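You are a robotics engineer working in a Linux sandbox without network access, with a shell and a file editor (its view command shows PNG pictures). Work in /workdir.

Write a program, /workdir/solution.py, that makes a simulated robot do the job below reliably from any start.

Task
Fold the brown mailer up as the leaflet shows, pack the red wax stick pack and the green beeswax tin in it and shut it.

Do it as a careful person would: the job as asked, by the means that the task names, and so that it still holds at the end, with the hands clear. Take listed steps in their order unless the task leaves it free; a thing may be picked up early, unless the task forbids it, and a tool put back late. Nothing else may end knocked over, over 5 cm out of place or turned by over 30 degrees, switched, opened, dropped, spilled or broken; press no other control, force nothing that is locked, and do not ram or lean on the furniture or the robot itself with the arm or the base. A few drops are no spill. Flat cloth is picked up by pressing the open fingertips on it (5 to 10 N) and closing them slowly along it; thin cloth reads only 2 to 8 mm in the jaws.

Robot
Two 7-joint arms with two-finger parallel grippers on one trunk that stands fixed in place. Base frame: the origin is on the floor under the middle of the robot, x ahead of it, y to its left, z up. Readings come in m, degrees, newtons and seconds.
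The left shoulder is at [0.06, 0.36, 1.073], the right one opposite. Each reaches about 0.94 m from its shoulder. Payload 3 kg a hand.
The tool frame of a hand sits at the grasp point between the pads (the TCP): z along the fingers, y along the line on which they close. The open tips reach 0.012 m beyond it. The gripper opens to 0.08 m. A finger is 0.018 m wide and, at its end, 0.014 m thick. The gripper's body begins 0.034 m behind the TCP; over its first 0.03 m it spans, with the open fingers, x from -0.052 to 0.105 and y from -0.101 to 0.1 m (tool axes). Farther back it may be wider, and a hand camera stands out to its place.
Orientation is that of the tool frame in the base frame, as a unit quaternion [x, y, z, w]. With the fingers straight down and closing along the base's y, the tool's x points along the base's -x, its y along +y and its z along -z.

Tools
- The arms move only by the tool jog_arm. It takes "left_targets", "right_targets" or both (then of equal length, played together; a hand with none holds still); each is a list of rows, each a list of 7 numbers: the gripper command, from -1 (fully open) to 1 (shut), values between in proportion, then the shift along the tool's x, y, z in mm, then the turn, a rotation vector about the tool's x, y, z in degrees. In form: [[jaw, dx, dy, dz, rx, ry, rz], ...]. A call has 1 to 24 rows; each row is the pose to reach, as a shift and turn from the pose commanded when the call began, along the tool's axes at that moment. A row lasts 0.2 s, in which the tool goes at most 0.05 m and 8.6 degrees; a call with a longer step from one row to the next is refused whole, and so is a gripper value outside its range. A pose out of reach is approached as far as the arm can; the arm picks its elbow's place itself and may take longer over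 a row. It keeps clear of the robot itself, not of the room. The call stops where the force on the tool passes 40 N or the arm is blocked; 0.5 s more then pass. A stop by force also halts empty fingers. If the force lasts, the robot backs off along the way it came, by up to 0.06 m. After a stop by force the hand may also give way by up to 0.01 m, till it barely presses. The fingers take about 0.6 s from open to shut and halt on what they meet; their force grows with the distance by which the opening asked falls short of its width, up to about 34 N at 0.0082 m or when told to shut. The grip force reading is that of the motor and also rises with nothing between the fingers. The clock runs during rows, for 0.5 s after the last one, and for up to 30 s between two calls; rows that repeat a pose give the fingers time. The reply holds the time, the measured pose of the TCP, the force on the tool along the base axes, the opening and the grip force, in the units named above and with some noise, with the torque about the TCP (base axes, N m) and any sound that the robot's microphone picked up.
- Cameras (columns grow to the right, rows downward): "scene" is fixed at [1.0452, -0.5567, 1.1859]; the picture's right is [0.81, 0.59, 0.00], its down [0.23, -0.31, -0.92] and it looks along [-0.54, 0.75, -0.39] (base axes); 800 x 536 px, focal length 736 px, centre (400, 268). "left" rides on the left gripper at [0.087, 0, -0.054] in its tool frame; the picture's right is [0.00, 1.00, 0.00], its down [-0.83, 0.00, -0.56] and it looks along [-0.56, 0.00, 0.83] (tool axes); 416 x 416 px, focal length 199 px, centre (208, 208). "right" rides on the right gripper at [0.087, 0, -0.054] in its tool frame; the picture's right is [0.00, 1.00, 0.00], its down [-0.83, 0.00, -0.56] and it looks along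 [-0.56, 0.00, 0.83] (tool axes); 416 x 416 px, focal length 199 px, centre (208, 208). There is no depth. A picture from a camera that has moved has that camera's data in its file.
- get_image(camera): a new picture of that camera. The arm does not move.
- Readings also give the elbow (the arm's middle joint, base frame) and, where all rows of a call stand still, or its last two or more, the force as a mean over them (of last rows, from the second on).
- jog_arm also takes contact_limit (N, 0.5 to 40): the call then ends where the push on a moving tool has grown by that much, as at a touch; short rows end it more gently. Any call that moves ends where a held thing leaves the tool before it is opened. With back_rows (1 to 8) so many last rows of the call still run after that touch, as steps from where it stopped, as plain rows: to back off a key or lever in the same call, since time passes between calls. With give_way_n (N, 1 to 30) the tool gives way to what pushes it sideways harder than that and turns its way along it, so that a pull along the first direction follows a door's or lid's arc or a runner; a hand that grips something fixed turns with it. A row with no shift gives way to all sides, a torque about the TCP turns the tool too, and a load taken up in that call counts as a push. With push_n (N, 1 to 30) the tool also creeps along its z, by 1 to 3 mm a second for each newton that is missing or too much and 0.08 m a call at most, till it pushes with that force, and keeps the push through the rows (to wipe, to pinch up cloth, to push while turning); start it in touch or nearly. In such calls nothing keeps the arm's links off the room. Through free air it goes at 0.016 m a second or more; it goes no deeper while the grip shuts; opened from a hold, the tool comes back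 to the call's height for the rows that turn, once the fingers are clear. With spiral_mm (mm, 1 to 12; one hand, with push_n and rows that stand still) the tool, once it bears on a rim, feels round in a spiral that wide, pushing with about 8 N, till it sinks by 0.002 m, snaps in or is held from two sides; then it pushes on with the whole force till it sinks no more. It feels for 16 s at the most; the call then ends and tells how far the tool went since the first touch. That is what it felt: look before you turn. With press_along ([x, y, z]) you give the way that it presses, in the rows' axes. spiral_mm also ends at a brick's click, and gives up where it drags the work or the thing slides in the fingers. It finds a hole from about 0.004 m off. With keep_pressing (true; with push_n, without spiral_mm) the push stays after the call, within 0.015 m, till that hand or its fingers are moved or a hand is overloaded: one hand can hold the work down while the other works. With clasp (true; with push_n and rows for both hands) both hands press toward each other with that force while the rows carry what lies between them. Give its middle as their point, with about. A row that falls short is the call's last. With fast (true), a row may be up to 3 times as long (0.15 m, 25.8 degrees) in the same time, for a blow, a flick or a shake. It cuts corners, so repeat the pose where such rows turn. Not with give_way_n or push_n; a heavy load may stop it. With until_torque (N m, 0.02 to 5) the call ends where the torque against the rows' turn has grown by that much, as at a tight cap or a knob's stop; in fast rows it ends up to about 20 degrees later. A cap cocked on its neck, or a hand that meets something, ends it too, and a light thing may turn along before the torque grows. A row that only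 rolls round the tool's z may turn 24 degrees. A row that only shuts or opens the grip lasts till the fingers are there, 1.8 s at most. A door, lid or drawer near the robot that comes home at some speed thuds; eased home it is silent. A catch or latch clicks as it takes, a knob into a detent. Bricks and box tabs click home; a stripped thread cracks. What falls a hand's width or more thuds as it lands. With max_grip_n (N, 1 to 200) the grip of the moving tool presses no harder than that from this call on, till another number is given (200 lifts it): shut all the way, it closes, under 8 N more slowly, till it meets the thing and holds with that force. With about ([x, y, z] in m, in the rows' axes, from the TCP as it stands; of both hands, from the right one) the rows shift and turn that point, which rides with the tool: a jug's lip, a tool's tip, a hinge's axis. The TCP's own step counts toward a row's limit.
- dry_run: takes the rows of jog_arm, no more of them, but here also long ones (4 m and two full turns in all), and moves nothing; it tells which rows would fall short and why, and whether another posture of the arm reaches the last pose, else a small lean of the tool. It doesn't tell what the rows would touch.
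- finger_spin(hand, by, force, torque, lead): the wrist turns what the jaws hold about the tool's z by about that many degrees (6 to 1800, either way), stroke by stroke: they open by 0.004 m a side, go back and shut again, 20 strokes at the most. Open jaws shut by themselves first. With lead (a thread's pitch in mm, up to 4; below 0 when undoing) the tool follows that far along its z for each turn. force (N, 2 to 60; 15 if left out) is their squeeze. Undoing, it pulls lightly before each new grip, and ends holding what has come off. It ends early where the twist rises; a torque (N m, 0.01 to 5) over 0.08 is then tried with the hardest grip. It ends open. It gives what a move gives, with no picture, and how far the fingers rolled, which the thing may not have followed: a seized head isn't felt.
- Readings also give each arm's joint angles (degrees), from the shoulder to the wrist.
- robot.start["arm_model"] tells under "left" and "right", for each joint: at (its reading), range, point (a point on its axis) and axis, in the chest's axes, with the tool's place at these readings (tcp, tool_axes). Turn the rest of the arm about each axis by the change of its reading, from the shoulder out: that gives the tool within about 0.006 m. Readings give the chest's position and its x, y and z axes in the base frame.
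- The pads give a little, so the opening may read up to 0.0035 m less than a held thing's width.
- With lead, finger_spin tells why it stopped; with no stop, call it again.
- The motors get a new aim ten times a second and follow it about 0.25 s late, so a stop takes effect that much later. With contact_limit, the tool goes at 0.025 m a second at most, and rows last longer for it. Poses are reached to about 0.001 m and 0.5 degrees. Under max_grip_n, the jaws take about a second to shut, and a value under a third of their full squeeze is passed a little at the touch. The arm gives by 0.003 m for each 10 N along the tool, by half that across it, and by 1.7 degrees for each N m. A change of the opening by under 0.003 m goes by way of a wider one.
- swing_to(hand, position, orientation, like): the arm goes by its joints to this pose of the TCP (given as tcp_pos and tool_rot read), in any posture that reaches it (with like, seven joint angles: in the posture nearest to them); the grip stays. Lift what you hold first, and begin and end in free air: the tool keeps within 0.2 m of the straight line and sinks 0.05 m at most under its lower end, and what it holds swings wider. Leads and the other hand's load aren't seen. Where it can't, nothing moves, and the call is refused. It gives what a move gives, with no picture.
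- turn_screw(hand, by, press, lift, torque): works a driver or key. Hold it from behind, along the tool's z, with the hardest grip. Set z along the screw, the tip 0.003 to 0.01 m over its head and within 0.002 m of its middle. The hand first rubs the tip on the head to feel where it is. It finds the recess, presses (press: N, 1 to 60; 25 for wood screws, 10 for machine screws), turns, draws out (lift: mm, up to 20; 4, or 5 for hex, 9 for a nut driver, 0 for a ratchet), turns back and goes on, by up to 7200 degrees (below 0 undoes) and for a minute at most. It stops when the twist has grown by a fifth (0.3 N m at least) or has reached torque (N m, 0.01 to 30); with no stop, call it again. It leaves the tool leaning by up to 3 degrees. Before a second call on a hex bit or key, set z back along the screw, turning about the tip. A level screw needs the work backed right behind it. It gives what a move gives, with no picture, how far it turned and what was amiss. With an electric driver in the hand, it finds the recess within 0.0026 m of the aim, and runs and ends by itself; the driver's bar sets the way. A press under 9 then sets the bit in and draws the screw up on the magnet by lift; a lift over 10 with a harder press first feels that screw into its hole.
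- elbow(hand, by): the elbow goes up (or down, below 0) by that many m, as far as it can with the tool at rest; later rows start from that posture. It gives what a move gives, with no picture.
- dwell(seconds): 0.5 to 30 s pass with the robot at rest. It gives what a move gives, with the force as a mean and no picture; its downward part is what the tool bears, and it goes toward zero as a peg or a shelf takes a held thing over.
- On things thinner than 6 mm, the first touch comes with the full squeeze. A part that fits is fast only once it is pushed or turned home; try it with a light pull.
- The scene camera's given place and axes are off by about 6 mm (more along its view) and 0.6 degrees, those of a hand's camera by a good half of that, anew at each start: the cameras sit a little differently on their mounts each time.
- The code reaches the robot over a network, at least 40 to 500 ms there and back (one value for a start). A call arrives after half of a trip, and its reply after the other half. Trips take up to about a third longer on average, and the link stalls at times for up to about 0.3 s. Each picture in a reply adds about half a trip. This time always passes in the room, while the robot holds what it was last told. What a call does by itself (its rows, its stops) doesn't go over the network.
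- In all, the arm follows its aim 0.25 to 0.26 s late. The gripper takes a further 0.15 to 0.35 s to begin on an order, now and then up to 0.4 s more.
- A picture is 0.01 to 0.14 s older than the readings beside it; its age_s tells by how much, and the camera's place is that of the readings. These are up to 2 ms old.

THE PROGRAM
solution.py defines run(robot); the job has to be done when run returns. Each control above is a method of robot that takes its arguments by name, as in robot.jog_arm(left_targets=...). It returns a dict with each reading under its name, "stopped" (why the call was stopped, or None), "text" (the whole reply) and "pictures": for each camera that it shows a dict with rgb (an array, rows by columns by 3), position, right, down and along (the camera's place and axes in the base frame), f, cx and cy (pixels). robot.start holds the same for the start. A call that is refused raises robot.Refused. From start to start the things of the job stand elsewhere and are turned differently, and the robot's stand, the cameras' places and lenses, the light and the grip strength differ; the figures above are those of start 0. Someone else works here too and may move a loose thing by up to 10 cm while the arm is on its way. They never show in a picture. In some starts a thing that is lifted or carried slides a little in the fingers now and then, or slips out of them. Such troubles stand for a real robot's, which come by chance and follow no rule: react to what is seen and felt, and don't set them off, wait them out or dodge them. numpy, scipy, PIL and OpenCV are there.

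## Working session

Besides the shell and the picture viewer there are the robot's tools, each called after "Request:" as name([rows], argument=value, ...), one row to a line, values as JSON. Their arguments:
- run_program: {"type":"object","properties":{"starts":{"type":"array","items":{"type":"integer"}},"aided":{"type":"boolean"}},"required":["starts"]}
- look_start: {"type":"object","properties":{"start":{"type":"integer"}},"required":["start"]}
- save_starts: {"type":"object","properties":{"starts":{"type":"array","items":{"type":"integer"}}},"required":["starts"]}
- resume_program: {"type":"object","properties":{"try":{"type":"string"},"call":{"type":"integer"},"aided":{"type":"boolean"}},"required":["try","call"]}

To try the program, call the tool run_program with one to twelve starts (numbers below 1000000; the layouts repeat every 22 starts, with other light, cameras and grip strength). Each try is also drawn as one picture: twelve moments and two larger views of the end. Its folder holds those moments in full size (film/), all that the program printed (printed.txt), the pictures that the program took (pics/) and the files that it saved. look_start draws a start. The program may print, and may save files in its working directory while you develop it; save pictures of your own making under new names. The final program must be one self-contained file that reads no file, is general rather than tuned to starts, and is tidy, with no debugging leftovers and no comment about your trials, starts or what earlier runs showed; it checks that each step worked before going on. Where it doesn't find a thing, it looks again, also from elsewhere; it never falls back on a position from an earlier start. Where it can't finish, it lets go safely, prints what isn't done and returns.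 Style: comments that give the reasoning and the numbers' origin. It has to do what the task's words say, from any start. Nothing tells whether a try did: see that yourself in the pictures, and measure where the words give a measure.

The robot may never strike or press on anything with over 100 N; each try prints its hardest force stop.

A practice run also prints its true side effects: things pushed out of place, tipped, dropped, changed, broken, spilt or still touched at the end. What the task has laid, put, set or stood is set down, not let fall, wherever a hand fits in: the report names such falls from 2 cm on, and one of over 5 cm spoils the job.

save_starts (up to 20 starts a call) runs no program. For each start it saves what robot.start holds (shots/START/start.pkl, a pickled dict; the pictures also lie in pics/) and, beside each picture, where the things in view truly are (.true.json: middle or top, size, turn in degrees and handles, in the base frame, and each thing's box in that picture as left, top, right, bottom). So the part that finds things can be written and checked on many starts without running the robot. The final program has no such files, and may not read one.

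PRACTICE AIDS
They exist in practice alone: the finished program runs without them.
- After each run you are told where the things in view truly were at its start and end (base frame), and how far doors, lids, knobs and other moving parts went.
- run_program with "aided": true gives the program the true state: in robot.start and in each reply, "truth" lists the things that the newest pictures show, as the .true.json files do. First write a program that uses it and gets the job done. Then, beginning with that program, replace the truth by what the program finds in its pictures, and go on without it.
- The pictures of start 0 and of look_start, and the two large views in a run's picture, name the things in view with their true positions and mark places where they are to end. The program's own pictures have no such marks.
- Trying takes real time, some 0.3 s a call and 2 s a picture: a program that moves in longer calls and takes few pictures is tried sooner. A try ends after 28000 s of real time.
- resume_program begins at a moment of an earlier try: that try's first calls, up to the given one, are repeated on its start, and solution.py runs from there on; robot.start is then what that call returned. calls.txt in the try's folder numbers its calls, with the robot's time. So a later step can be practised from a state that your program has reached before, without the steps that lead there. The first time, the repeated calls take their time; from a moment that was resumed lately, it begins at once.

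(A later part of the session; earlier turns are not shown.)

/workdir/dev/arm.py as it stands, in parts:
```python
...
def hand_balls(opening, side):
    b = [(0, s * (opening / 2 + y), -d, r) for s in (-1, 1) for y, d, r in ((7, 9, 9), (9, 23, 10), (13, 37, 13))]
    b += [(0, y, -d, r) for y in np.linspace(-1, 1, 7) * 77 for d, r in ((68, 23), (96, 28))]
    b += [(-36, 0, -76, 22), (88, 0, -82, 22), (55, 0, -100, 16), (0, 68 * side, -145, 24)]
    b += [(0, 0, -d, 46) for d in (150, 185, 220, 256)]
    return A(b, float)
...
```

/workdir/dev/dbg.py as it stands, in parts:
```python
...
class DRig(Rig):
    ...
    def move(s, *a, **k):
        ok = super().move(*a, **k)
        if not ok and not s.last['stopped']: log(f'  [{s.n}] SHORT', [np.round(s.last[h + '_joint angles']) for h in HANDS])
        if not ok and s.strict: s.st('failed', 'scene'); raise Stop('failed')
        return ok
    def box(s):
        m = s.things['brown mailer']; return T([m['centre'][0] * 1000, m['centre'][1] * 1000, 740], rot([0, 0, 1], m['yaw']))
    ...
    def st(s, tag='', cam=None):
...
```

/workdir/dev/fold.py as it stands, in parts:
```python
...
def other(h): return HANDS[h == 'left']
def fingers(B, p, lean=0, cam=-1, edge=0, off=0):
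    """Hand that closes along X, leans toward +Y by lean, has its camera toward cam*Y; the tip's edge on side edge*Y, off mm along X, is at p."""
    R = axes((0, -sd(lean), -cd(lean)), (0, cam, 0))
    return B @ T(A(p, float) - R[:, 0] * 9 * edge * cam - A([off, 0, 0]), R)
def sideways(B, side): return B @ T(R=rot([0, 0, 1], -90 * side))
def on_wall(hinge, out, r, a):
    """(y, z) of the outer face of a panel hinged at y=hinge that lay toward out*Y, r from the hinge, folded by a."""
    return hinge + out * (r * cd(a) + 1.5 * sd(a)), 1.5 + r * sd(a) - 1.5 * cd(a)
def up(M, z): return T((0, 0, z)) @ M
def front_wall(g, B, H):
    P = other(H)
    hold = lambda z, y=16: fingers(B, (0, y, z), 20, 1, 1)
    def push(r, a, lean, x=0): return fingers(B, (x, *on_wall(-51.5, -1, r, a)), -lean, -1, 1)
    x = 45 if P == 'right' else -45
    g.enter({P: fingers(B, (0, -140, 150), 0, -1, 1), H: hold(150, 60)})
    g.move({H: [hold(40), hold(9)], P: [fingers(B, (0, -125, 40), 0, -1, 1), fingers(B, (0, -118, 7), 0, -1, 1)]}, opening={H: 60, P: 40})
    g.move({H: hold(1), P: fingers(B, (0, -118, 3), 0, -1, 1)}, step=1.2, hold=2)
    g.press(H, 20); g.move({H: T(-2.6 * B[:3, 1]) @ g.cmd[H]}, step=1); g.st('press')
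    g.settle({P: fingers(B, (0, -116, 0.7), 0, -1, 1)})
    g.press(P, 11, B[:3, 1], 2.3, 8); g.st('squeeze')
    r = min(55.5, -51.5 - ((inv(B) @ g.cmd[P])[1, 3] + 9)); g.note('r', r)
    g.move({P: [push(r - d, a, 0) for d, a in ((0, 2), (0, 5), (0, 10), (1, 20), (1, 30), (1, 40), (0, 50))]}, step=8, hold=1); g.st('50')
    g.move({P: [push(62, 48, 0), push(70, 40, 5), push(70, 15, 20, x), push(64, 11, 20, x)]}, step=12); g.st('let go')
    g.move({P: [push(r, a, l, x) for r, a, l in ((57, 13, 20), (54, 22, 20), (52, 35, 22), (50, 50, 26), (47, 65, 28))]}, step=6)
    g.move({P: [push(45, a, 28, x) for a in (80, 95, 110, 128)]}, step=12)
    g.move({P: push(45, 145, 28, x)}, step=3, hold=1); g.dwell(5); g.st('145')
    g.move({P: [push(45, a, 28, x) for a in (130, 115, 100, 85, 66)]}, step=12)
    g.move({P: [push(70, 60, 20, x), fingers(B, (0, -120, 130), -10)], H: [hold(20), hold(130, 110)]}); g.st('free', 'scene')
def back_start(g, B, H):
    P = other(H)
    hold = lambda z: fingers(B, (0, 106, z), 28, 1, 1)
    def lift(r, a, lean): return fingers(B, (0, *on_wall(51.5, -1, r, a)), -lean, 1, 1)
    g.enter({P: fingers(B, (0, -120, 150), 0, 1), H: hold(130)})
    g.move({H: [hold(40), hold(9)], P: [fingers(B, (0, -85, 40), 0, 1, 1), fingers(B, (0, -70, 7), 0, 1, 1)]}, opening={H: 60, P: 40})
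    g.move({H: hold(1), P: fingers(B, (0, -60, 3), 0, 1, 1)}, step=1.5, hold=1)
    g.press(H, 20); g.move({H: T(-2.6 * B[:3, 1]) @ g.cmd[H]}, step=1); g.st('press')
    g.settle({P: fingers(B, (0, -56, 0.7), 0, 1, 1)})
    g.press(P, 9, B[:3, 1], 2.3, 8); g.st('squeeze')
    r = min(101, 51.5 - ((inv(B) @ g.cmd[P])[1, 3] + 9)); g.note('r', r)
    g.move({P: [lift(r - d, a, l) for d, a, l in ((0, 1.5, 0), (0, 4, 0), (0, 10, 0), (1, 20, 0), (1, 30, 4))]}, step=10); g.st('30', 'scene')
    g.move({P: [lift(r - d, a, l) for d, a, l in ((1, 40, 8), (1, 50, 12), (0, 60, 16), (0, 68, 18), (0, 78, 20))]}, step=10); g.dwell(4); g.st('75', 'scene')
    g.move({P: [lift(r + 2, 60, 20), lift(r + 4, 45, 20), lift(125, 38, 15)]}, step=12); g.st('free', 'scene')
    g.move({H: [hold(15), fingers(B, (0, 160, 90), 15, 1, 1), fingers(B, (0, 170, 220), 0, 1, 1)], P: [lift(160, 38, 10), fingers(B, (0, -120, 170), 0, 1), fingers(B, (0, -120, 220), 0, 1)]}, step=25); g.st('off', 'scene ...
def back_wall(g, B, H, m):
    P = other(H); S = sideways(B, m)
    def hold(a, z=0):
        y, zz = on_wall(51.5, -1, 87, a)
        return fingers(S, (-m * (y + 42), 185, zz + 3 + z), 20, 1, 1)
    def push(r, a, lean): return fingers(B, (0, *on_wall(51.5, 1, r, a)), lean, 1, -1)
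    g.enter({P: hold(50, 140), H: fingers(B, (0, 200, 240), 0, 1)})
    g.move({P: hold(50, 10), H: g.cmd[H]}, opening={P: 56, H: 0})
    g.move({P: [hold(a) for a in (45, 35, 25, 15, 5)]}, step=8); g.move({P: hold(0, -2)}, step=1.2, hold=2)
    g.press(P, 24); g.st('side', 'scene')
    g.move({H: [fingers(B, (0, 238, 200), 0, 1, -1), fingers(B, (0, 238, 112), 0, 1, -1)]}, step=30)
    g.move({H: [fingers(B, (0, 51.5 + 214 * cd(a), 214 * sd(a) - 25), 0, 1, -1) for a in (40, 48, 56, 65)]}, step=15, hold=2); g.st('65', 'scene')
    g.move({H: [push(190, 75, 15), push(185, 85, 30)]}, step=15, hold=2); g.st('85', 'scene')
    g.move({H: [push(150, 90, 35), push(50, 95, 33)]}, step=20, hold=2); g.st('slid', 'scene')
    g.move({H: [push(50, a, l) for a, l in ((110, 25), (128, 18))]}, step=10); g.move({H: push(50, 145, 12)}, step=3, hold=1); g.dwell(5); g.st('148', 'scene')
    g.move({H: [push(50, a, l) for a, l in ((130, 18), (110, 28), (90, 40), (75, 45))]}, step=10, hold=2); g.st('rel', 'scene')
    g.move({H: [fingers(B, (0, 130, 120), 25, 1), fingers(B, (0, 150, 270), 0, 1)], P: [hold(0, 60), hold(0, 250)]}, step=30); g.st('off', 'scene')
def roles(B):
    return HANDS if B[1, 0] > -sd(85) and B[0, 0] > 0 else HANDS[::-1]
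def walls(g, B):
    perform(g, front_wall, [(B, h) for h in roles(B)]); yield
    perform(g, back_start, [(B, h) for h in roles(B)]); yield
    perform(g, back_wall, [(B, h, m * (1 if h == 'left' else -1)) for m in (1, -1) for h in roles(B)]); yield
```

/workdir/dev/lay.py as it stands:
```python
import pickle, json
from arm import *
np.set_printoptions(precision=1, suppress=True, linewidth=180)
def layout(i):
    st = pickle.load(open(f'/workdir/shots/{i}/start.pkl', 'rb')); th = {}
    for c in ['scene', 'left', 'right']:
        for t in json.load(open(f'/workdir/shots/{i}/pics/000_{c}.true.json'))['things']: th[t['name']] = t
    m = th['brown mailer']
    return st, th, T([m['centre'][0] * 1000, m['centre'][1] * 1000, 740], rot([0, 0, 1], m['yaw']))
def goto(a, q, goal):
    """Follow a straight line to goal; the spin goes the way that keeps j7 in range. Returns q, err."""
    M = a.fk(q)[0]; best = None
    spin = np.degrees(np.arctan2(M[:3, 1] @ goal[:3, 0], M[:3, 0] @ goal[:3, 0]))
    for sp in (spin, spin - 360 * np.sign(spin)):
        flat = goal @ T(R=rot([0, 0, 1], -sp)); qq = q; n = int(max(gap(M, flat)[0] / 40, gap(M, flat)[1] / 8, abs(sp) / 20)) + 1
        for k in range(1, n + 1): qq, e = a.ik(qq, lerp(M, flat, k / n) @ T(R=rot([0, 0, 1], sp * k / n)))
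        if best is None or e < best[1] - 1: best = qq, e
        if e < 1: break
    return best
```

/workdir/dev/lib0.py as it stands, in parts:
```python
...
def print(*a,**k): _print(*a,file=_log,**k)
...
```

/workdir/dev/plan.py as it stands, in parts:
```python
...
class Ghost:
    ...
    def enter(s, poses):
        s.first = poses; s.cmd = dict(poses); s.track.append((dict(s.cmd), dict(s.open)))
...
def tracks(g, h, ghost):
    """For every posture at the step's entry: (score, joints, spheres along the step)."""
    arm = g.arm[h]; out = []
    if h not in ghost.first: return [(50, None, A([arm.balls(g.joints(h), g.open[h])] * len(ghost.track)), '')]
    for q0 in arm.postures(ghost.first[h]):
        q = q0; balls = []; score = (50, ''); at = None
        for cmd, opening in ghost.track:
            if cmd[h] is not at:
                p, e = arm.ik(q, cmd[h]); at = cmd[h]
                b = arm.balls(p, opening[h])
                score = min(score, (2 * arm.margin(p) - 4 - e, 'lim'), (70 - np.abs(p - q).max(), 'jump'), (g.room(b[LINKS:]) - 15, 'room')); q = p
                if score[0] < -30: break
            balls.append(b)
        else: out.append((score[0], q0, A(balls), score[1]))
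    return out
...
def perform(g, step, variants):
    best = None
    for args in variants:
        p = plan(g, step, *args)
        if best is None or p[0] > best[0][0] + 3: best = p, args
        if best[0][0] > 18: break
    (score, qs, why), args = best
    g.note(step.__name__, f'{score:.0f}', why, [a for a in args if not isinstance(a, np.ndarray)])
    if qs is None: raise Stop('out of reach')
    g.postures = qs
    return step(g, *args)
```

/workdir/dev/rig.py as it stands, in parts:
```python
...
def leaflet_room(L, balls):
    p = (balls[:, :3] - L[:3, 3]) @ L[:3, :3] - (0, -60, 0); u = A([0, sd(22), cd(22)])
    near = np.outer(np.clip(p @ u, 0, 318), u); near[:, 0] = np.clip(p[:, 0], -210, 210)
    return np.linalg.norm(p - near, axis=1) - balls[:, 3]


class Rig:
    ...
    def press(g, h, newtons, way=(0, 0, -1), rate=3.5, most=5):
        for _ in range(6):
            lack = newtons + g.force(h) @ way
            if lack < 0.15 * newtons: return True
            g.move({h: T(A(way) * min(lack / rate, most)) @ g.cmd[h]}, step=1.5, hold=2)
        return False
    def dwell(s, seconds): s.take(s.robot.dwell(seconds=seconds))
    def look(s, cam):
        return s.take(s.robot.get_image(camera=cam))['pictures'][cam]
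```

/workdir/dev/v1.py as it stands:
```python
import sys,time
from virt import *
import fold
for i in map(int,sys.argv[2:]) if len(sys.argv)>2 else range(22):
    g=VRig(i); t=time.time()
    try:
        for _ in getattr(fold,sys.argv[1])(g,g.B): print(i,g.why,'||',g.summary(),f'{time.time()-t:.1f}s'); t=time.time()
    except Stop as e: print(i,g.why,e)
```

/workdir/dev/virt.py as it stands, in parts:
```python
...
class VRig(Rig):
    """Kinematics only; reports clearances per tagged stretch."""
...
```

Request:
resume_program(try="023_start16", call=21, aided=true)

```text
start 16: the program ran to its end; ended at 130 s after 47 calls; force stops 0; side effects: none; picture: runs/024_start16/film.png
truly, at the start (base frame, m): brown mailer middle [0.532, -0.045, 0.741], turned -43.0 degrees; red wax stick pack middle [0.471, 0.191, 0.748], turned 27.0 degrees; brown mailer inside top [0.534, -0.042, 0.743], turned -43.0 degrees; green beeswax tin middle [0.334, 0.148, 0.749], turned -48.0 degrees; brown mailer right front ear middle [0.556, -0.177, 0.741], turned to -0.0 degrees (shut 90.0, open 0.0); brown mailer front wall middle [0.476, -0.105, 0.741], turned to 0.0 degrees (shut 90.0, open 0.0); brown mailer right outer wall middle [0.619, -0.126, 0.741], turned to -0.0 degrees (shut 90.0, open 0.0); brown mailer right wall top middle [0.644, -0.149, 0.741], turned to -0.0 degrees (shut 90.0, open 0.0); brown mailer right inner wall middle [0.668, -0.171, 0.741], turned to -0.0 degrees (shut 90.0, open 0.0); brown mailer left lid wing middle [0.569, 0.142, 0.741], turned to 0.0 degrees (shut 90.0, open 0.0); brown mailer left back ear middle [0.507, 0.087, 0.741], turned to 0.0 degrees (shut 90.0, open 0.0); brown mailer right back ear middle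 [0.665, -0.059, 0.741], turned to 0.0 degrees (shut 90.0, open 0.0); mailer leaflet middle [0.778, 0.236, 0.887], turned -47.0 degrees; brown mailer left inner wall middle [0.395, 0.081, 0.741], turned to -0.0 degrees (shut 90.0, open 0.0); brown mailer left front ear middle [0.398, -0.032, 0.741], turned to -0.0 degrees (shut 90.0, open 0.0); brown mailer back wall middle [0.587, 0.015, 0.741], turned to -0.0 degrees (shut 90.0, open 0.0)
truly, at the end (base frame, m): brown mailer middle [0.533, -0.053, 0.757], turned -38.0 degrees; red wax stick pack middle [0.471, 0.191, 0.748], turned 27.0 degrees; brown mailer inside top [0.535, -0.05, 0.758], turned -38.0 degrees; green beeswax tin middle [0.334, 0.148, 0.749], turned -48.0 degrees; brown mailer right front ear middle [0.589, -0.155, 0.802], turned to -0.4 degrees (shut 90.0, open 0.0); brown mailer right inner wall middle [0.678, -0.169, 0.757], turned to 0.4 degrees (shut 90.0, open 0.0); brown mailer right wall top middle [0.652, -0.148, 0.757], turned to -0.5 degrees (shut 90.0, open 0.0); brown mailer right outer wall middle [0.626, -0.127, 0.757], turned to 0.0 degrees (shut 90.0, open 0.0); brown mailer front wall middle [0.505, -0.088, 0.803], turned to 81.3 degrees (shut 90.0, open 0.0); mailer leaflet middle [0.779, 0.236, 0.887], turned -47.0 degrees; brown mailer lid middle [0.632, 0.072, 0.742], turned to -1.6 degrees (shut 90.0, open 0.0); brown mailer right back ear middle [0.666, -0.059, 0.742], turned to 0.3 degrees (shut 90.0, open 0.0); brown mailer tuck flap middle [0.68, 0.131, 0.749], turned to 16.3 degrees (shut 90.0, open 0.0); brown mailer back wall middle [0.582, 0.009, 0.742], turned to 18.4 degrees (shut 90.0, open 0.0); brown mailer right lid wing middle [0.71, 0.01, 0.742], turned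 to 0.1 degrees (shut 90.0, open 0.0); brown mailer left lid wing middle [0.555, 0.134, 0.742], turned to 0.2 degrees (shut 90.0, open 0.0)
truly, parts that move: brown mailer right front ear turns from 90 (shut) to 0 (open) degrees: -0 at the start, -10.7 to -0 on the way, -0.4 at the end; brown mailer front wall turns from 90 (shut) to 0 (open) degrees: 0 at the start, 0 to 140 on the way, 81.3 at the end; brown mailer right outer wall turns from 90 (shut) to 0 (open) degrees: -0 at the start, -0.1 to 0.8 on the way, 0 at the end; brown mailer right wall top turns from 90 (shut) to 0 (open) degrees: -0 at the start, -0.5 to -0 on the way, -0.5 at the end; brown mailer right inner wall turns from 90 (shut) to 0 (open) degrees: -0 at the start, -0 to 0.6 on the way, 0.4 at the end; brown mailer left lid wing turns from 90 (shut) to 0 (open) degrees: 0 at the start, 0 to 0.2 on the way, 0.2 at the end; brown mailer left back ear turns from 90 (shut) to 0 (open) degrees: 0 at the start, 0 to 0.1 on the way, 0.1 at the end; brown mailer right back ear turns from 90 (shut) to 0 (open) degrees: 0 at the start, 0 to 0.3 on the way, 0.3 at the end
```

```bash
cd /workdir; dev/L 70 190
```

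```text
== 024_start16 18:05:09
[1] 44s start l(-1.7,101,133|1,0,0) r(-1.9,-121,129|-1,-0,1) F=82? box(0,0,2) 0 t0?
back_start 33 L 29lim R 50 c 34 sw [69, 39] ['left']
[8] 62s press l(0.5,98,6.9|-3,3,18) r(-0.4,-70,2.8|1,-1,-0) F=84 box(0,8,2) 0 t0
[14] 72s squeeze l(0.7,98,6.9|-3,3,18) r(0.2,-53,0.4|0,-10,1) F=101 box(0,8,2) 0 t0
r 91.9113448085435
[16] 74s 30 l(0.8,99,7.0|-3,5,18) r(0.4,-40,46|-0,-13,5) B=26? F=88? box(-0,15,25) 0 t27?
[19] 81s 75 l(0.9,100,7.0|-3,4,17) r(-1.2,22,88|-0,-2,-0) B=72? F=82? box(0,45,51) 0 t72?
[21] 84s free l(0.9,99,7.0|-3,4,16) r(-0.0,-57,76|1,-1,0) B=36? F=82? box(1,20,33) 0 t37?
[23] 87s off l(-0.2,163,219|1,1,1) r(-0.1,-120,220|1,0,1) B=36? F=82? box(-0,19,32) 0 t36?
back_wall 36 L 46lim R 50 c 69 sw [40, 40] ['left', 1]
[32] 104s side l(-0.3,200,240|0,0,0) r(176,7.8,5.9|-4,-7,22) B=34? F=82? box(0,8,2) 0 t0?
[35] 109s 65 l(-1.0,149,170|0,0,1) r(182,6.5,5.8|4,-8,22) B=30? F=81? T=16? box(7,-12,2) 5 t0?
[37] 112s 85 l(-0.9,77,181|-1,1,-1) r(182,6.7,5.8|4,-6,21) B=30? F=81? T=16? box(7,-12,2) 5 t0?
[39] 114s slid l(0.2,55,47|-0,0,-1) r(181,6.7,5.8|3,-7,21) B=20? F=81? lid=-2? T=16? box(7,-12,2) 5 t0?
[43] 124s 148 l(-0.9,20,30|0,-0,-0) r(181,6.8,5.8|3,-7,21) B=26? F=81? lid=-2? T=16? box(7,-12,2) 5 t0?
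[45] 127s rel l(-0.4,72,44|-0,0,0) r(181,6.8,5.8|3,-6,21) B=8? F=81? lid=-3? T=16? box(7,-12,2) 5 t0?
[47] 130s off l(1.2,149,270|1,0,0) r(178,8.1,256|1,-1,1) B=18? F=81? lid=-2? T=16? box(5,-7,17) 5 t18?
```

```bash
cd /workdir/dev; python3 -c "
from virt import *
from fold import *
import glob
for i in range(22):
    g=VRig(i); B=g.B
    if g.L is None: print(i,'no leaflet in truth'); continue
    L=inv(B)@g.L; e=[(L@[x,-60,0,1])[:2] for x in (-210,210)]
    o=[]
    for cam,lean in ((1,0),(1,15),(1,25),(-1,15),(-1,25),(-1,35)):
        best=[]
        for x in (-45,0,45):
            M=fingers(B,(x,51.5+214*cd(35)+6,214*sd(35)-22),lean,cam,-1); b=hand_balls(0,1); b[:,:3]=b[:,:3]@M[:3,:3].T+M[:3,3]
            best.append(leaflet_room(g.L,b).min())
        o.append(f'{best[1]:4.0f}/{max(best):4.0f}')
    print(f'{i:2}',np.round(e[0]),np.round(e[1]),*o)
"
```

```text
 0 [-296.  295.] [124. 310.]   24/  26   -3/  -1  -18/ -16   48/  49   35/  36   -7/  -5
1 no leaflet in truth
 2 [-182.  360.] [220. 237.]   24/  36   -2/  10  -17/  -5   47/  59   33/  46   -5/   7
3 no leaflet in truth
4 no leaflet in truth
 5 [-279.  279.] [139. 323.]   27/  31   -0/   4  -15/ -11   50/  55   37/  41   -4/   0
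 6 [-297.  190.] [100. 326.]   13/  27  -13/   0  -16/  -4   35/  49   22/  36  -15/  -2
 7 [-391.  195.] [  6. 332.]   46/  68   20/  48    6/  39   69/  85   56/  74   19/  49
 8 [-183.  338.] [237. 323.]   48/  49   21/  22    6/   7   71/  73   58/  59   17/  18
9 no leaflet in truth
10 no leaflet in truth
11 [-106.  379.] [281. 215.]   50/  67   24/  41   10/  26   72/  88   58/  74   23/  40
12 no leaflet in truth
13 [-112.  368.] [292. 252.]   52/  64   26/  37   11/  23   75/  86   61/  73   23/  34
14 no leaflet in truth
15 no leaflet in truth
16 [-225.  328.] [194. 299.]   30/  33    3/   6  -12/  -9   54/  57   41/  43   -1/   2
17 [-223.  397.] [182. 288.]   53/  64   26/  37   12/  22   76/  86   62/  73   23/  34
18 [-71. 452.] [260. 193.]   95/ 121   72/  98   58/  84   95/ 121   81/ 107   67/  93
19 [-213.  285.] [196. 380.]   51/  60   24/  34   10/  19   74/  83   61/  70   21/  30
20 [-71. 287.] [346. 243.]   -0/   4  -17/ -12   -4/  -4   23/  28   10/  14  -30/ -26
21 [-189.  356.] [231. 370.]   77/  78   50/  51   35/  36  100/ 102   87/  88   45/  47
```

```bash
cd /workdir/dev; python3 - <<'EOF'
s=open('fold.py').read()
s=s.replace('''    g.move({H: [hold(40), hold(9)], P: [fingers(B, (0, -85, 40), 0, 1, 1), fingers(B, (0, -70, 7), 0, 1, 1)]}, opening={H: 60, P: 40})
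    g.move({H: hold(1), P: fingers(B, (0, -60, 3), 0, 1, 1)}, step=1.5, hold=1)
    g.press(H, 20); g.move({H: T(-2.6 * B[:3, 1]) @ g.cmd[H]}, step=1); g.st('press')
''','''    g.move({H: [hold(40), hold(9)], P: [fingers(B, (0, -85, 40), 0, 1, 1), fingers(B, (0, -80, 7), 0, 1, 1)]}, opening={H: 60, P: 40})
    g.move({H: hold(1), P: fingers(B, (0, -80, 3), 0, 1, 1)}, step=1.5, hold=1)
    g.press(H, 20); g.move({H: T(-2.6 * B[:3, 1]) @ g.cmd[H]}, step=1); g.st('press')
    g.move({P: fingers(B, (0, -57, 3), 0, 1, 1)}, step=5)
''')
a=s.index("def back_wall"); b=s.index("def roles")
s=s[:a]+'''def side_hold(B, m, a, z=0):
    y, zz = on_wall(51.5, -1, 87, a)
    return fingers(sideways(B, m), (-m * (y + 42), 185, zz + 3 + z), 20, 1, 1)
def behind_tuck(B, a, lean, cam, out=0):
    """The finger's face, 22 mm above its tip, at the tuck flap's edge."""
    return fingers(B, (0, 51.5 + 214.5 * cd(a) + out - 22 * sd(lean), 214.5 * sd(a) - 22 * cd(lean)), lean, cam, -1)
def back_more(g, B, H, m):
    P = other(H); hold = lambda *a: side_hold(B, m, *a)
    g.enter({P: hold(50, 140), H: fingers(B, (0, 200, 240), 0, -1)})
    g.move({P: hold(50, 10), H: g.cmd[H]}, opening={P: 56, H: 0})
    g.move({P: [hold(a) for a in (45, 35, 25, 15, 5)]}, step=8); g.move({P: hold(0, -2)}, step=1.2, hold=2)
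    g.press(P, 24); g.st('side', 'left')
    g.move({H: [up(behind_tuck(B, 33, 5, -1, 24), 60), behind_tuck(B, 33, 10, -1, 20)]}, step=30)
    g.move({H: [behind_tuck(B, a, l, -1) for a, l in ((35, 24), (45, 25), (55, 25), (65, 20), (78, 15), (90, 10), (100, 5))]}, step=14); g.dwell(3); g.st('100', 'scene')
    g.move({H: [behind_tuck(B, a, 10, -1, 4) for a in (85, 70, 55, 48)] + [fingers(B, (0, 200, 260), 0, -1)]}, step=25); g.st('free', 'scene')
def back_wall(g, B, H, m):
    P = other(H)
    def push(r, a, lean): return fingers(B, (0, *on_wall(51.5, 1, r, a)), lean, 1, -1)
    g.enter({H: fingers(B, (0, 200, 260), 0, 1)})
    g.move({H: [behind_tuck(B, 48, 10, 1, 12)] + [behind_tuck(B, a, 20, 1) for a in (55, 68, 80)] + [push(185, 88, 32)]}, step=20); g.st('85', 'scene')
    g.move({H: [push(150, 92, 35), push(50, 97, 33)]}, step=20); g.st('slid', 'scene')
    g.move({H: [push(50, a, l) for a, l in ((110, 25), (128, 18))]}, step=10); g.move({H: push(50, 138, 12)}, step=3, hold=1); g.st('138')
    g.press(H, 9, B[:3, :3] @ (0, -sd(140), cd(140)), 1.2, 4); g.dwell(5); g.st('148', 'scene')
    g.move({H: [push(50, a, l) for a, l in ((130, 18), (110, 28), (90, 40), (75, 45))]}, step=10, hold=2); g.st('rel', 'scene')
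    g.move({H: [fingers(B, (0, 130, 120), 25, 1), fingers(B, (0, 150, 270), 0, 1)]}, step=30)
    if g.real: g.move({P: up(g.cmd[P], 250)})
    g.st('off', 'scene')
'''+s[b:]
s=s[:s.index("    perform(g, back_wall")]+'''    args = perform(g, back_more, [(B, h, m * (1 if h == 'left' else -1)) for m in (1, -1) for h in roles(B)]); yield
    perform(g, back_wall, [args]); yield
'''
s=s.replace("g.move({P: push(45, 145, 28, x)}, step=3, hold=1); g.dwell(5)","g.move({P: push(45, 141, 28, x)}, step=3, hold=1); g.press(P, 9, B[:3, :3] @ (0, sd(140), cd(140)), 1.2, 4); g.dwell(5)")
open('fold.py','w').write(s)
s=open('plan.py').read()
s=s.replace("    return step(g, *args)","    step(g, *args)\n    return args")
s=s.replace("if cmd[h] is not at:","if cmd[h] is not at:")
open('plan.py','w').write(s)
EOF
python3 v1.py walls 16 6 20 | grep -v -e front -e start; cat > exp.py <<'EOF'
from dbg import *
from fold import *
def run(robot):
    g=DRig(robot); B=g.B=T((533,-44,740),rot([0,0,1],-43))
    perform(g, back_start, [(B, h) for h in roles(B)])
    args=perform(g, back_more, [(B, h, m * (1 if h == 'left' else -1)) for m in (1, -1) for h in roles(B)])
    perform(g, back_wall, [args])
EOF
```

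```text
16 back_more 34 L 31lim R 50 c 43 sw [26, 54] ['left', 1] || c 53 body/fork@100 | leaf 45 lbox@100 | tab 29 rcam@side | lim 17 l7@100 |  1.1s
16 back_wall 37 L 50 R 50 c 72 sw [26] ['left', 1] || c 53 body/box@138 | leaf 53 lcam@85 | tab 17 lcam@rel | lim 28 r2@swingl |  0.6s
6 back_more 35 L 30room R 50 c 61 sw [40, 40] ['left', 1] || c 46 cam/body@swingr | leaf 27 lbox@100 | tab 29 rcam@side | lim 22 l2@100 |  0.9s
6 back_wall 37 L 46lim R 50 c 72 sw [40] ['left', 1] || c 53 body/box@138 | leaf 35 lcam@85 | tab 17 lcam@rel | lim 21 l2@rel |  0.5s
20 back_more 25 L 50 R 17room c 48 sw [41, 40] ['right', -1] || c 48 body/cam@swingl | leaf 15 rbox@100 | tab 29 lcam@side | lim 23 r2@100 |  0.9s
20 back_wall 37 L 50 R 48lim c 72 sw [40] ['right', -1] || c 53 box/body@138 | leaf 22 rcam@85 | tab 17 rcam@rel | lim 22 r2@rel |  0.6s
```

Request:
resume_program(try="023_start16", call=21, aided=true)

```text
start 16: the program ran to its end; ended at 135 s after 41 calls; force stops 1, the hardest at 40 N; side effects: kit box lid is still touched; kit box right inner is still touched; picture: runs/025_start16/film.png
truly, at the start (base frame, m): brown mailer middle [0.532, -0.045, 0.741], turned -43.0 degrees; red wax stick pack middle [0.471, 0.191, 0.748], turned 27.0 degrees; brown mailer inside top [0.534, -0.042, 0.743], turned -43.0 degrees; green beeswax tin middle [0.334, 0.148, 0.749], turned -48.0 degrees; brown mailer right front ear middle [0.556, -0.177, 0.741], turned to -0.0 degrees (shut 90.0, open 0.0); brown mailer front wall middle [0.476, -0.105, 0.741], turned to 0.0 degrees (shut 90.0, open 0.0); brown mailer right outer wall middle [0.619, -0.126, 0.741], turned to -0.0 degrees (shut 90.0, open 0.0); brown mailer right wall top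 middle [0.644, -0.149, 0.741], turned to -0.0 degrees (shut 90.0, open 0.0); brown mailer right inner wall middle [0.668, -0.171, 0.741], turned to -0.0 degrees (shut 90.0, open 0.0); brown mailer left lid wing middle [0.569, 0.142, 0.741], turned to 0.0 degrees (shut 90.0, open 0.0); brown mailer left back ear middle [0.507, 0.087, 0.741], turned to 0.0 degrees (shut 90.0, open 0.0); brown mailer right back ear middle [0.665, -0.059, 0.741], turned to 0.0 degrees (shut 90.0, open 0.0); mailer leaflet middle [0.778, 0.236, 0.887], turned -47.0 degrees; brown mailer left inner wall middle [0.395, 0.081, 0.741], turned to -0.0 degrees (shut 90.0, open 0.0); brown mailer left front ear middle [0.398, -0.032, 0.741], turned to -0.0 degrees (shut 90.0, open 0.0); brown mailer back wall middle [0.587, 0.015, 0.741], turned to -0.0 degrees (shut 90.0, open 0.0)
truly, at the end (base frame, m): brown mailer middle [0.531, -0.052, 0.742], turned -41.0 degrees; red wax stick pack middle [0.471, 0.191, 0.748], turned 27.0 degrees; brown mailer inside top [0.533, -0.049, 0.743], turned -41.0 degrees; green beeswax tin middle [0.334, 0.148, 0.749], turned -48.0 degrees; brown mailer right inner wall middle [0.67, -0.175, 0.741], turned to 0.3 degrees (shut 90.0, open 0.0); brown mailer right wall top middle [0.646, -0.153, 0.741], turned to -0.3 degrees (shut 90.0, open 0.0); brown mailer back wall middle [0.564, -0.014, 0.772], turned to 90.0 degrees (shut 90.0, open 0.0); brown mailer lid middle [0.563, -0.016, 0.852], turned to 3.2 degrees (shut 90.0, open 0.0); brown mailer right outer wall middle [0.62, -0.131, 0.742], turned to 0.0 degrees (shut 90.0, open 0.0); brown mailer right back ear middle [0.645, -0.084, 0.771], turned to 0.2 degrees (shut 90.0, open 0.0); brown mailer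 right front ear middle [0.575, -0.165, 0.77], turned to -0.5 degrees (shut 90.0, open 0.0); brown mailer left lid wing middle [0.488, 0.05, 0.852], turned to 0.3 degrees (shut 90.0, open 0.0); brown mailer right lid wing middle [0.637, -0.081, 0.852], turned to 0.2 degrees (shut 90.0, open 0.0); brown mailer left back ear middle [0.483, 0.057, 0.771], turned to 0.2 degrees (shut 90.0, open 0.0); brown mailer tuck flap middle [0.56, -0.019, 0.929], turned to 0.5 degrees (shut 90.0, open 0.0); brown mailer front wall middle [0.494, -0.095, 0.771], turned to 81.1 degrees (shut 90.0, open 0.0)
truly, parts that move: brown mailer right front ear turns from 90 (shut) to 0 (open) degrees: -0 at the start, -0.5 to -0 on the way, -0.5 at the end; brown mailer front wall turns from 90 (shut) to 0 (open) degrees: 0 at the start, 0 to 101.5 on the way, 81.1 at the end; brown mailer right outer wall turns from 90 (shut) to 0 (open) degrees: -0 at the start, -0.1 to 0.2 on the way, 0 at the end; brown mailer right wall top turns from 90 (shut) to 0 (open) degrees: -0 at the start, -0.7 to -0 on the way, -0.3 at the end; brown mailer right inner wall turns from 90 (shut) to 0 (open) degrees: -0 at the start, -0 to 0.7 on the way, 0.3 at the end; brown mailer left lid wing turns from 90 (shut) to 0 (open) degrees: 0 at the start, 0 to 0.4 on the way, 0.3 at the end; brown mailer left back ear turns from 90 (shut) to 0 (open) degrees: 0 at the start, 0 to 0.2 on the way, 0.2 at the end; brown mailer right back ear turns from 90 (shut) to 0 (open) degrees: 0 at the start, 0 to 0.2 on the way, 0.2 at the end
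failed
```

```bash
cd /workdir; dev/L 70 190
```

```text
== 025_start16 18:11:04
back_start 33 L 29lim R 50 c 34 sw [69, 39] ['left']
[7] 61s press l(0.7,98,7.1|-4,3,18) r(0.3,-89,3.4|0,0,1) F=82 box(1,1,2) 0 t0
[12] 69s squeeze l(0.7,98,7.1|-3,3,18) r(0.0,-60,0.6|-0,-9,1) F=102 box(1,1,2) 0 t0
r 99.21385737016755
[14] 71s 30 l(0.7,99,7.2|-4,3,18) r(-0.1,-47,49|-1,-12,4) B=28? F=87? box(1,8,26) 0 t28?
[17] 79s 75 l(1.0,99,7.4|-3,3,18) r(-0.4,21,96|-0,-1,-1) B=73? F=82? lid=4? box(1,42,55) 0 t77?
[19] 82s free l(1.0,99,7.1|-3,4,18) r(-1.6,-56,74|-1,0,0) B=37? F=82? box(1,12,33) 0 t38?
[21] 85s off l(-1.0,161,219|-1,1,-0) r(0.2,-119,220|1,1,-1) B=37? F=82? box(1,12,33) 0 t37?
back_more 34 L 31lim R 50 c 43 sw [26, 54] ['left', 1]
[30] 106s side l(-0.5,200,241|0,0,0) r(176,7.2,5.8|-4,-10,25) B=35? F=82? box(1,-0,2) 0 t0?
[34] 118s 100 l(0.0,21,189|1,0,-0) r(177,7.4,5.8|-5,-5,24) B=97? F=81? lid=8? T=2? box(1,-0,2) 0 t0?
[36] 122s free l(-2.3,200,260|-1,1,0) r(177,7.4,5.9|-4,-6,25) B=50? F=81? box(1,-0,2) 0 t0?
back_wall 36 L 50 R 50 c 72 sw [26] ['left', 1]
[39] 132s 85 l(1.0,67,183|0,1,0) r(177,7.6,5.9|-3,-4,24) B=85? F=81? lid=4? box(1,-0,2) 0 t0?
  [40] STOP stopped in row 7 (left hand): the force on the tool passed its limit at 40 N (the rea
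[41] 135s failed l(1.5,54,58|0,1,1) r(177,7.3,6.3|-1,-3,5) B=90? F=81? lid=3? box(4,-7,2) 2 t0?
```

```bash
cd /workdir/dev; python3 - <<'EOF'
s=open('fold.py').read()
s=s.replace("(90, 10), (100, 5))]}, step=14); g.dwell(3); g.st('100', 'scene')","(90, 12))] + [fingers(B, (0, *on_wall(51.5, 1, 190, a)), l, -1, -1) for a, l in ((102, 8), (115, 0), (127, -5), (138, -10))]}, step=18); g.dwell(4); g.st('138', 'scene')")
s=s.replace("g.move({H: [behind_tuck(B, a, 10, -1, 4) for a in (85, 70, 55, 48)] + [fingers(B, (0, 200, 260), 0, -1)]}, step=25)","g.move({H: [fingers(B, (0, *on_wall(51.5, 1, 195, a)), l, -1, -1) for a, l in ((120, 0), (100, 10), (82, 25), (62, 30))] + [fingers(B, (0, 200, 260), 0, -1)]}, step=35)")
a=s.index("    g.move({H: [behind_tuck(B, 48"); b=s.index("    g.move({H: [push(50, a, l) for a, l in ((110")
s=s[:a]+'''    g.move({H: [fingers(B, (0, 165, 150), 15, 1), fingers(B, (0, 130, 75), 38, 1), push(50, 62, 45)]}); g.st('behind', 'scene')
    g.move({H: [push(50, 80, 45), push(50, 95, 36)]}, step=10); g.st('95', 'scene')
'''+s[b:]
s=s.replace("g.move({H: [fingers(B, (0, 130, 120), 25, 1), fingers(B, (0, 150, 270), 0, 1)]}, step=30)","g.move({H: [fingers(B, (0, 120, 80), 35, 1), fingers(B, (0, 150, 160), 15, 1), fingers(B, (0, 150, 270), 0, 1)]})")
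open('fold.py','w').write(s)
EOF
python3 v1.py walls 16 6 20 | grep -v -e front -e start; cat > exp.py <<'EOF'
from dbg import *
from fold import *
def run(robot):
    g=DRig(robot); B=g.B=T((533,-44,740),rot([0,0,1],-43))
    args=perform(g, back_more, [(B, h, m * (1 if h == 'left' else -1)) for m in (1, -1) for h in roles(B)])
    perform(g, back_wall, [args])
EOF
```

```text
16 back_more -2 L -1lim R 30lim c 5 sw [12, 69] ['left', 1] || c 14 body/fork@free | leaf 45 lbox@138 | tab 29 rcam@side | lim 1 l7@138 |  1.9s
16 back_wall 36 L 50 R 50 c 72 sw [26] ['left', 1] || c 53 body/box@138 | leaf 68 lcam@behind | tab 12 lcam@behind | lim 17 r2@swingl |  0.5s
6 back_more 30 L 30room R 32lim c 29 sw [12, 69] ['left', 1] || c 39 body/fork@138 | leaf 27 lbox@138 | tab 29 rcam@side | lim 18 r2@side |  1.2s
6 back_wall 36 L 46room R 50 c 72 sw [26] ['left', 1] || c 53 body/box@138 | leaf 47 lcam@behind | tab 12 lcam@behind | lim 18 r2@swingl |  0.5s
20 back_more 17 L 23lim R 17room c 15 sw [69, 26] ['right', -1] || c 25 fork/body@138 | leaf 15 rbox@138 | tab 29 lcam@side | lim 14 l2@side |  2.4s
20 back_wall 36 L 50 R 35room c 72 sw [26] ['right', -1] || c 53 box/body@138 | leaf 37 rcam@behind | tab 12 rcam@behind | lim 14 l2@swingr |  0.5s
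```

Request:
resume_program(try="025_start16", call=42, aided=true)

```text
start 16: the program ran to its end; ended at 154 s after 32 calls; force stops 0; side effects: none; picture: runs/026_start16/film.png
truly, at the start (base frame, m): brown mailer middle [0.532, -0.045, 0.741], turned -43.0 degrees; red wax stick pack middle [0.471, 0.191, 0.748], turned 27.0 degrees; brown mailer inside top [0.534, -0.042, 0.743], turned -43.0 degrees; green beeswax tin middle [0.334, 0.148, 0.749], turned -48.0 degrees; brown mailer right front ear middle [0.556, -0.177, 0.741], turned to -0.0 degrees (shut 90.0, open 0.0); brown mailer front wall middle [0.476, -0.105, 0.741], turned to 0.0 degrees (shut 90.0, open 0.0); brown mailer right outer wall middle [0.619, -0.126, 0.741], turned to -0.0 degrees (shut 90.0, open 0.0); brown mailer right wall top middle [0.644, -0.149, 0.741], turned to -0.0 degrees (shut 90.0, open 0.0); brown mailer right inner wall middle [0.668, -0.171, 0.741], turned to -0.0 degrees (shut 90.0, open 0.0); brown mailer left lid wing middle [0.569, 0.142, 0.741], turned to 0.0 degrees (shut 90.0, open 0.0); brown mailer left back ear middle [0.507, 0.087, 0.741], turned to 0.0 degrees (shut 90.0, open 0.0); brown mailer right back ear middle [0.665, -0.059, 0.741], turned to 0.0 degrees (shut 90.0, open 0.0); mailer leaflet middle [0.778, 0.236, 0.887], turned -47.0 degrees; brown mailer left inner wall middle [0.395, 0.081, 0.741], turned to -0.0 degrees (shut 90.0, open 0.0); brown mailer left front ear middle [0.398, -0.032, 0.741], turned to -0.0 degrees (shut 90.0, open 0.0); brown mailer back wall middle [0.587, 0.015, 0.741], turned to -0.0 degrees (shut 90.0, open 0.0)
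truly, at the end (base frame, m): brown mailer middle [0.533, -0.045, 0.742], turned -43.0 degrees; red wax stick pack middle [0.471, 0.191, 0.748], turned 27.0 degrees; brown mailer inside top [0.536, -0.042, 0.743], turned -43.0 degrees; green beeswax tin middle [0.334, 0.148, 0.749], turned -48.0 degrees; brown mailer tuck flap middle [0.583, 0.009, 0.928], turned to 1.4 degrees (shut 90.0, open 0.0); brown mailer right lid wing middle [0.65, -0.064, 0.852], turned to 0.2 degrees (shut 90.0, open 0.0); brown mailer lid middle [0.577, 0.003, 0.852], turned to 0.9 degrees (shut 90.0, open 0.0); brown mailer left lid wing middle [0.504, 0.07, 0.852], turned to 0.3 degrees (shut 90.0, open 0.0); brown mailer right back ear middle [0.65, -0.077, 0.77], turned to -0.8 degrees (shut 90.0, open 0.0); brown mailer right front ear middle [0.575, -0.159, 0.77], turned to -0.5 degrees (shut 90.0, open 0.0); brown mailer right inner wall middle [0.67, -0.171, 0.741], turned to 0.5 degrees (shut 90.0, open 0.0); brown mailer right wall top middle [0.646, -0.149, 0.742], turned to -0.6 degrees (shut 90.0, open 0.0); brown mailer right outer wall middle [0.621, -0.126, 0.742], turned to 0.0 degrees (shut 90.0, open 0.0); brown mailer back wall middle [0.571, -0.004, 0.772], turned to 82.5 degrees (shut 90.0, open 0.0); mailer leaflet middle [0.778, 0.236, 0.887], turned -47.0 degrees; brown mailer left back ear middle [0.492, 0.068, 0.77], turned to -0.8 degrees (shut 90.0, open 0.0)
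truly, parts that move: brown mailer right front ear turns from 90 (shut) to 0 (open) degrees: -0 at the start, -0.5 to -0 on the way, -0.5 at the end; brown mailer front wall turns from 90 (shut) to 0 (open) degrees: 0 at the start, 0 to 101.3 on the way, 81.4 at the end; brown mailer right outer wall turns from 90 (shut) to 0 (open) degrees: -0 at the start, -0 to 0.2 on the way, 0 at the end; brown mailer right wall top turns from 90 (shut) to 0 (open) degrees: -0 at the start, -0.6 to -0 on the way, -0.6 at the end; brown mailer right inner wall turns from 90 (shut) to 0 (open) degrees: -0 at the start, -0 to 0.7 on the way, 0.5 at the end; brown mailer left lid wing turns from 90 (shut) to 0 (open) degrees: 0 at the start, 0 to 0.4 on the way, 0.3 at the end; brown mailer left back ear turns from 90 (shut) to 0 (open) degrees: 0 at the start, -10.8 to 0.2 on the way, -0.8 at the end; brown mailer right back ear turns from 90 (shut) to 0 (open) degrees: 0 at the start, -10.8 to 0.1 on the way, -0.8 at the end
```

```bash
cd /workdir; dev/L 70 190; sed -n '20,23p;41,44p' runs/025_start16/calls.txt
```

```text
== 026_start16 18:16:44
back_more -1 L -1lim R 30lim c 5 sw [12, 69] ['left', 1]
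[9] 106s side l(-0.5,200,241|0,-0,1) r(177,6.3,5.7|-5,-9,23) B=34? F=82? box(1,-1,2) 0 t0?
[14] 120s 138 l(-0.3,-81,132|0,-0,1) r(177,6.6,5.7|-5,-7,22) B=133? F=81? lid=8? T=2? box(1,-0,1) 0 t0?
[16] 124s free l(0.2,200,260|0,-0,0) r(177,6.8,5.7|-4,-7,22) B=74? F=81? box(1,-0,2) 0 t0?
back_wall 36 L 50 R 50 c 73 sw [26] ['left', 1]
[19] 132s behind l(0.0,81,39|-0,-1,-1) r(177,6.9,5.8|-4,-5,22) B=74? F=81? box(1,-0,2) 0 t0?
[21] 134s 95 l(-0.6,57,47|0,0,0) r(177,7.0,5.8|-3,-5,22) B=94? F=81? box(1,-0,2) 0 t0?
[23] 137s 138 l(0.4,25,35|-1,4,2) r(177,7.0,5.8|-3,-5,22) B=136 F=81 box(1,-1,1) 0 t0
[27] 146s 148 l(0.8,22,32|-3,3,6) r(177,7.0,5.8|-2,-6,22) B=141? F=81? lbe=-11? rbe=-11? box(1,-1,1) 1 t0?
[29] 149s rel l(0.1,72,43|0,0,0) r(177,7.1,5.8|-3,-6,22) B=82? F=81? box(1,-1,2) 1 t0?
[32] 153s off l(1.7,150,271|0,-0,0) r(176,6.0,246|0,-0,-0) B=82? F=81 box(1,-1,2) 0 t0?
20 44.7 s jog_arm
21 44.5 s get_image
22 47.5 s swing_to
23 52.7 s swing_to
41 85.0 s jog_arm
42 85.1 s get_image
43 90.9 s swing_to
44 93.3 s swing_to
```

```bash
cd /workdir/dev; python3 - <<'EOF'
s=open('fold.py').read()
b=s.index("def roles")
s=s[:b]+'''def pair(B, R, x, y, z, lean=0, opening=80):
    """Both hands, mirrored in X (R on the +X side): the outer face of the inner finger is at x."""
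    return {h: fingers(B, (m * (x + opening / 2 + 14), y, z), lean) for h, m in ((R, 1), (other(R), -1))}
def both(poses): return {h: [p[h] for p in poses] for h in HANDS}
def ears(g, B, R):
    g.enter(pair(B, R, 150, -58, 150))
    for end, lean in ((1, -26), (-1, 0))[::-1]:
        def at(x, inward, z=32): return pair(B, R, x, end * (57 - inward), z, lean)
        g.move(both([at(145, 0, 75), at(137, 0)]), opening=80, step=30)
        g.move(both([at(130, 3), at(128.5, 14)]), step=3); g.st('begun')
        g.move(both([at(85 + 47 * cd(e) + 1.5 * sd(e), 47 * sd(e) + 2) for e in (30, 45, 60, 75, 90)]), step=8); g.st('90', 'scene')
        g.move(both([at(85 + 36 * cd(e) + 1.5 * sd(e), 36 * sd(e) + 11) for e in (105, 120, 135)]), step=6); g.dwell(4); g.st('135', 'scene')
        g.move(both([at(85 + 36 * cd(e) + 1.5 * sd(e), 36 * sd(e) + 11) for e in (115, 90)] + [at(115, 45), at(145, 40, 75)]), step=15); g.st('free', 'scene')
    g.move(pair(B, R, 150, -10, 150))
'''+s[b:]+'''def tray(g, B):
    perform(g, ears, [(B, h) for h in HANDS[::-1]]); yield
'''
open('fold.py','w').write(s)
EOF
python3 v1.py tray | cut -c1-190; cat > exp.py <<'EOF'
from dbg import *
from fold import *
def run(robot):
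    g=DRig(robot); g.look('scene'); B=g.B=g.box()
    perform(g, ears, [(B, h) for h in HANDS[::-1]])
EOF
tail -n 2 ../runs/026_start16/calls.txt
```

```text
0 ears -999 none ['right'] out of reach
1 ears 33 L 43jump R 40jump c 78 sw [40, 55] ['right'] || c 19 body/body@135 | leaf 999 @swingr | tab 45 lcam@free | lim 24 l7@90 |  1.6s
2 ears 7 L 3lim R 49lim c 45 sw [70, 40] ['right'] || c 19 body/body@135 | leaf 43 lbody@swingl | tab 38 lbody@swingl | lim 3 l7@135 |  2.1s
3 ears 30 L 23lim R 50 c 78 sw [12, 40] ['right'] || c 19 body/body@135 | leaf 999 @swingr | tab 45 rcam@begun | lim 14 l4@begun |  1.0s
4 ears -999 none ['right'] out of reach
5 ears -999 none ['right'] out of reach
6 ears 32 L 35jump R 49jump c 78 sw [12, 40] ['right'] || c 19 body/body@135 | leaf 136 lbody@swingr | tab 45 rcam@begun | lim 21 l4@begun |  1.2s
7 ears -999 none ['right'] out of reach
8 ears -999 none ['right'] out of reach
9 ears -999 none ['right'] out of reach
10 ears -999 none ['right'] out of reach
11 ears 30 L 32lim R 38jump c 78 sw [12, 55] ['right'] || c 19 body/body@135 | leaf 163 rfinger@begun | tab 45 lcam@free | lim 18 l4@begun |  1.2s
12 ears -999 none ['right'] out of reach
13 ears 31 L 35jump R 35lim c 78 sw [12, 55] ['right'] || c 19 body/body@135 | leaf 175 lbody@swingr | tab 45 lcam@free | lim 20 r4@swingr |  1.1s
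14 ears 17 L 36lim R 14lim c 78 sw [40, 85] ['right'] || c 19 body/body@135 | leaf 999 @swingr | tab 45 lcam@free | lim 9 r4@begun |  2.7s
15 ears -83 L 50 R -8lim c -75 sw [12, 12] ['left'] || c -65 j6/fork@135 | leaf 999 @swingr | tab 45 lcam@135 | lim 0 r7@90 | e 4 r@135 1.5s
16 ears 20 L 14lim R 50 c 77 sw [12, 40] ['right'] || c 19 body/body@135 | leaf 217 lbody@swingr | tab 45 rcam@free | lim 9 l7@swingl |  0.9s
17 ears -999 none ['right'] out of reach
18 ears -999 none ['right'] out of reach
19 ears -999 none ['right'] out of reach
20 ears 33 L 50jump R 33lim c 52 sw [40, 12] ['right'] || c 19 body/body@135 | leaf 188 rbody@swingr | tab 45 lcam@begun | lim 18 r4@begun |  1.5s
21 ears -103 L 17lim R -27lim c -88 sw [26, 55] ['left'] || c -81 fork/fork@135 | leaf 217 lbox@swingl | tab 45 rcam@135 | lim 0 r1@begun | e 17 r@begun 1.9s
73 153.4 s jog_arm
74 153.6 s get_image
```

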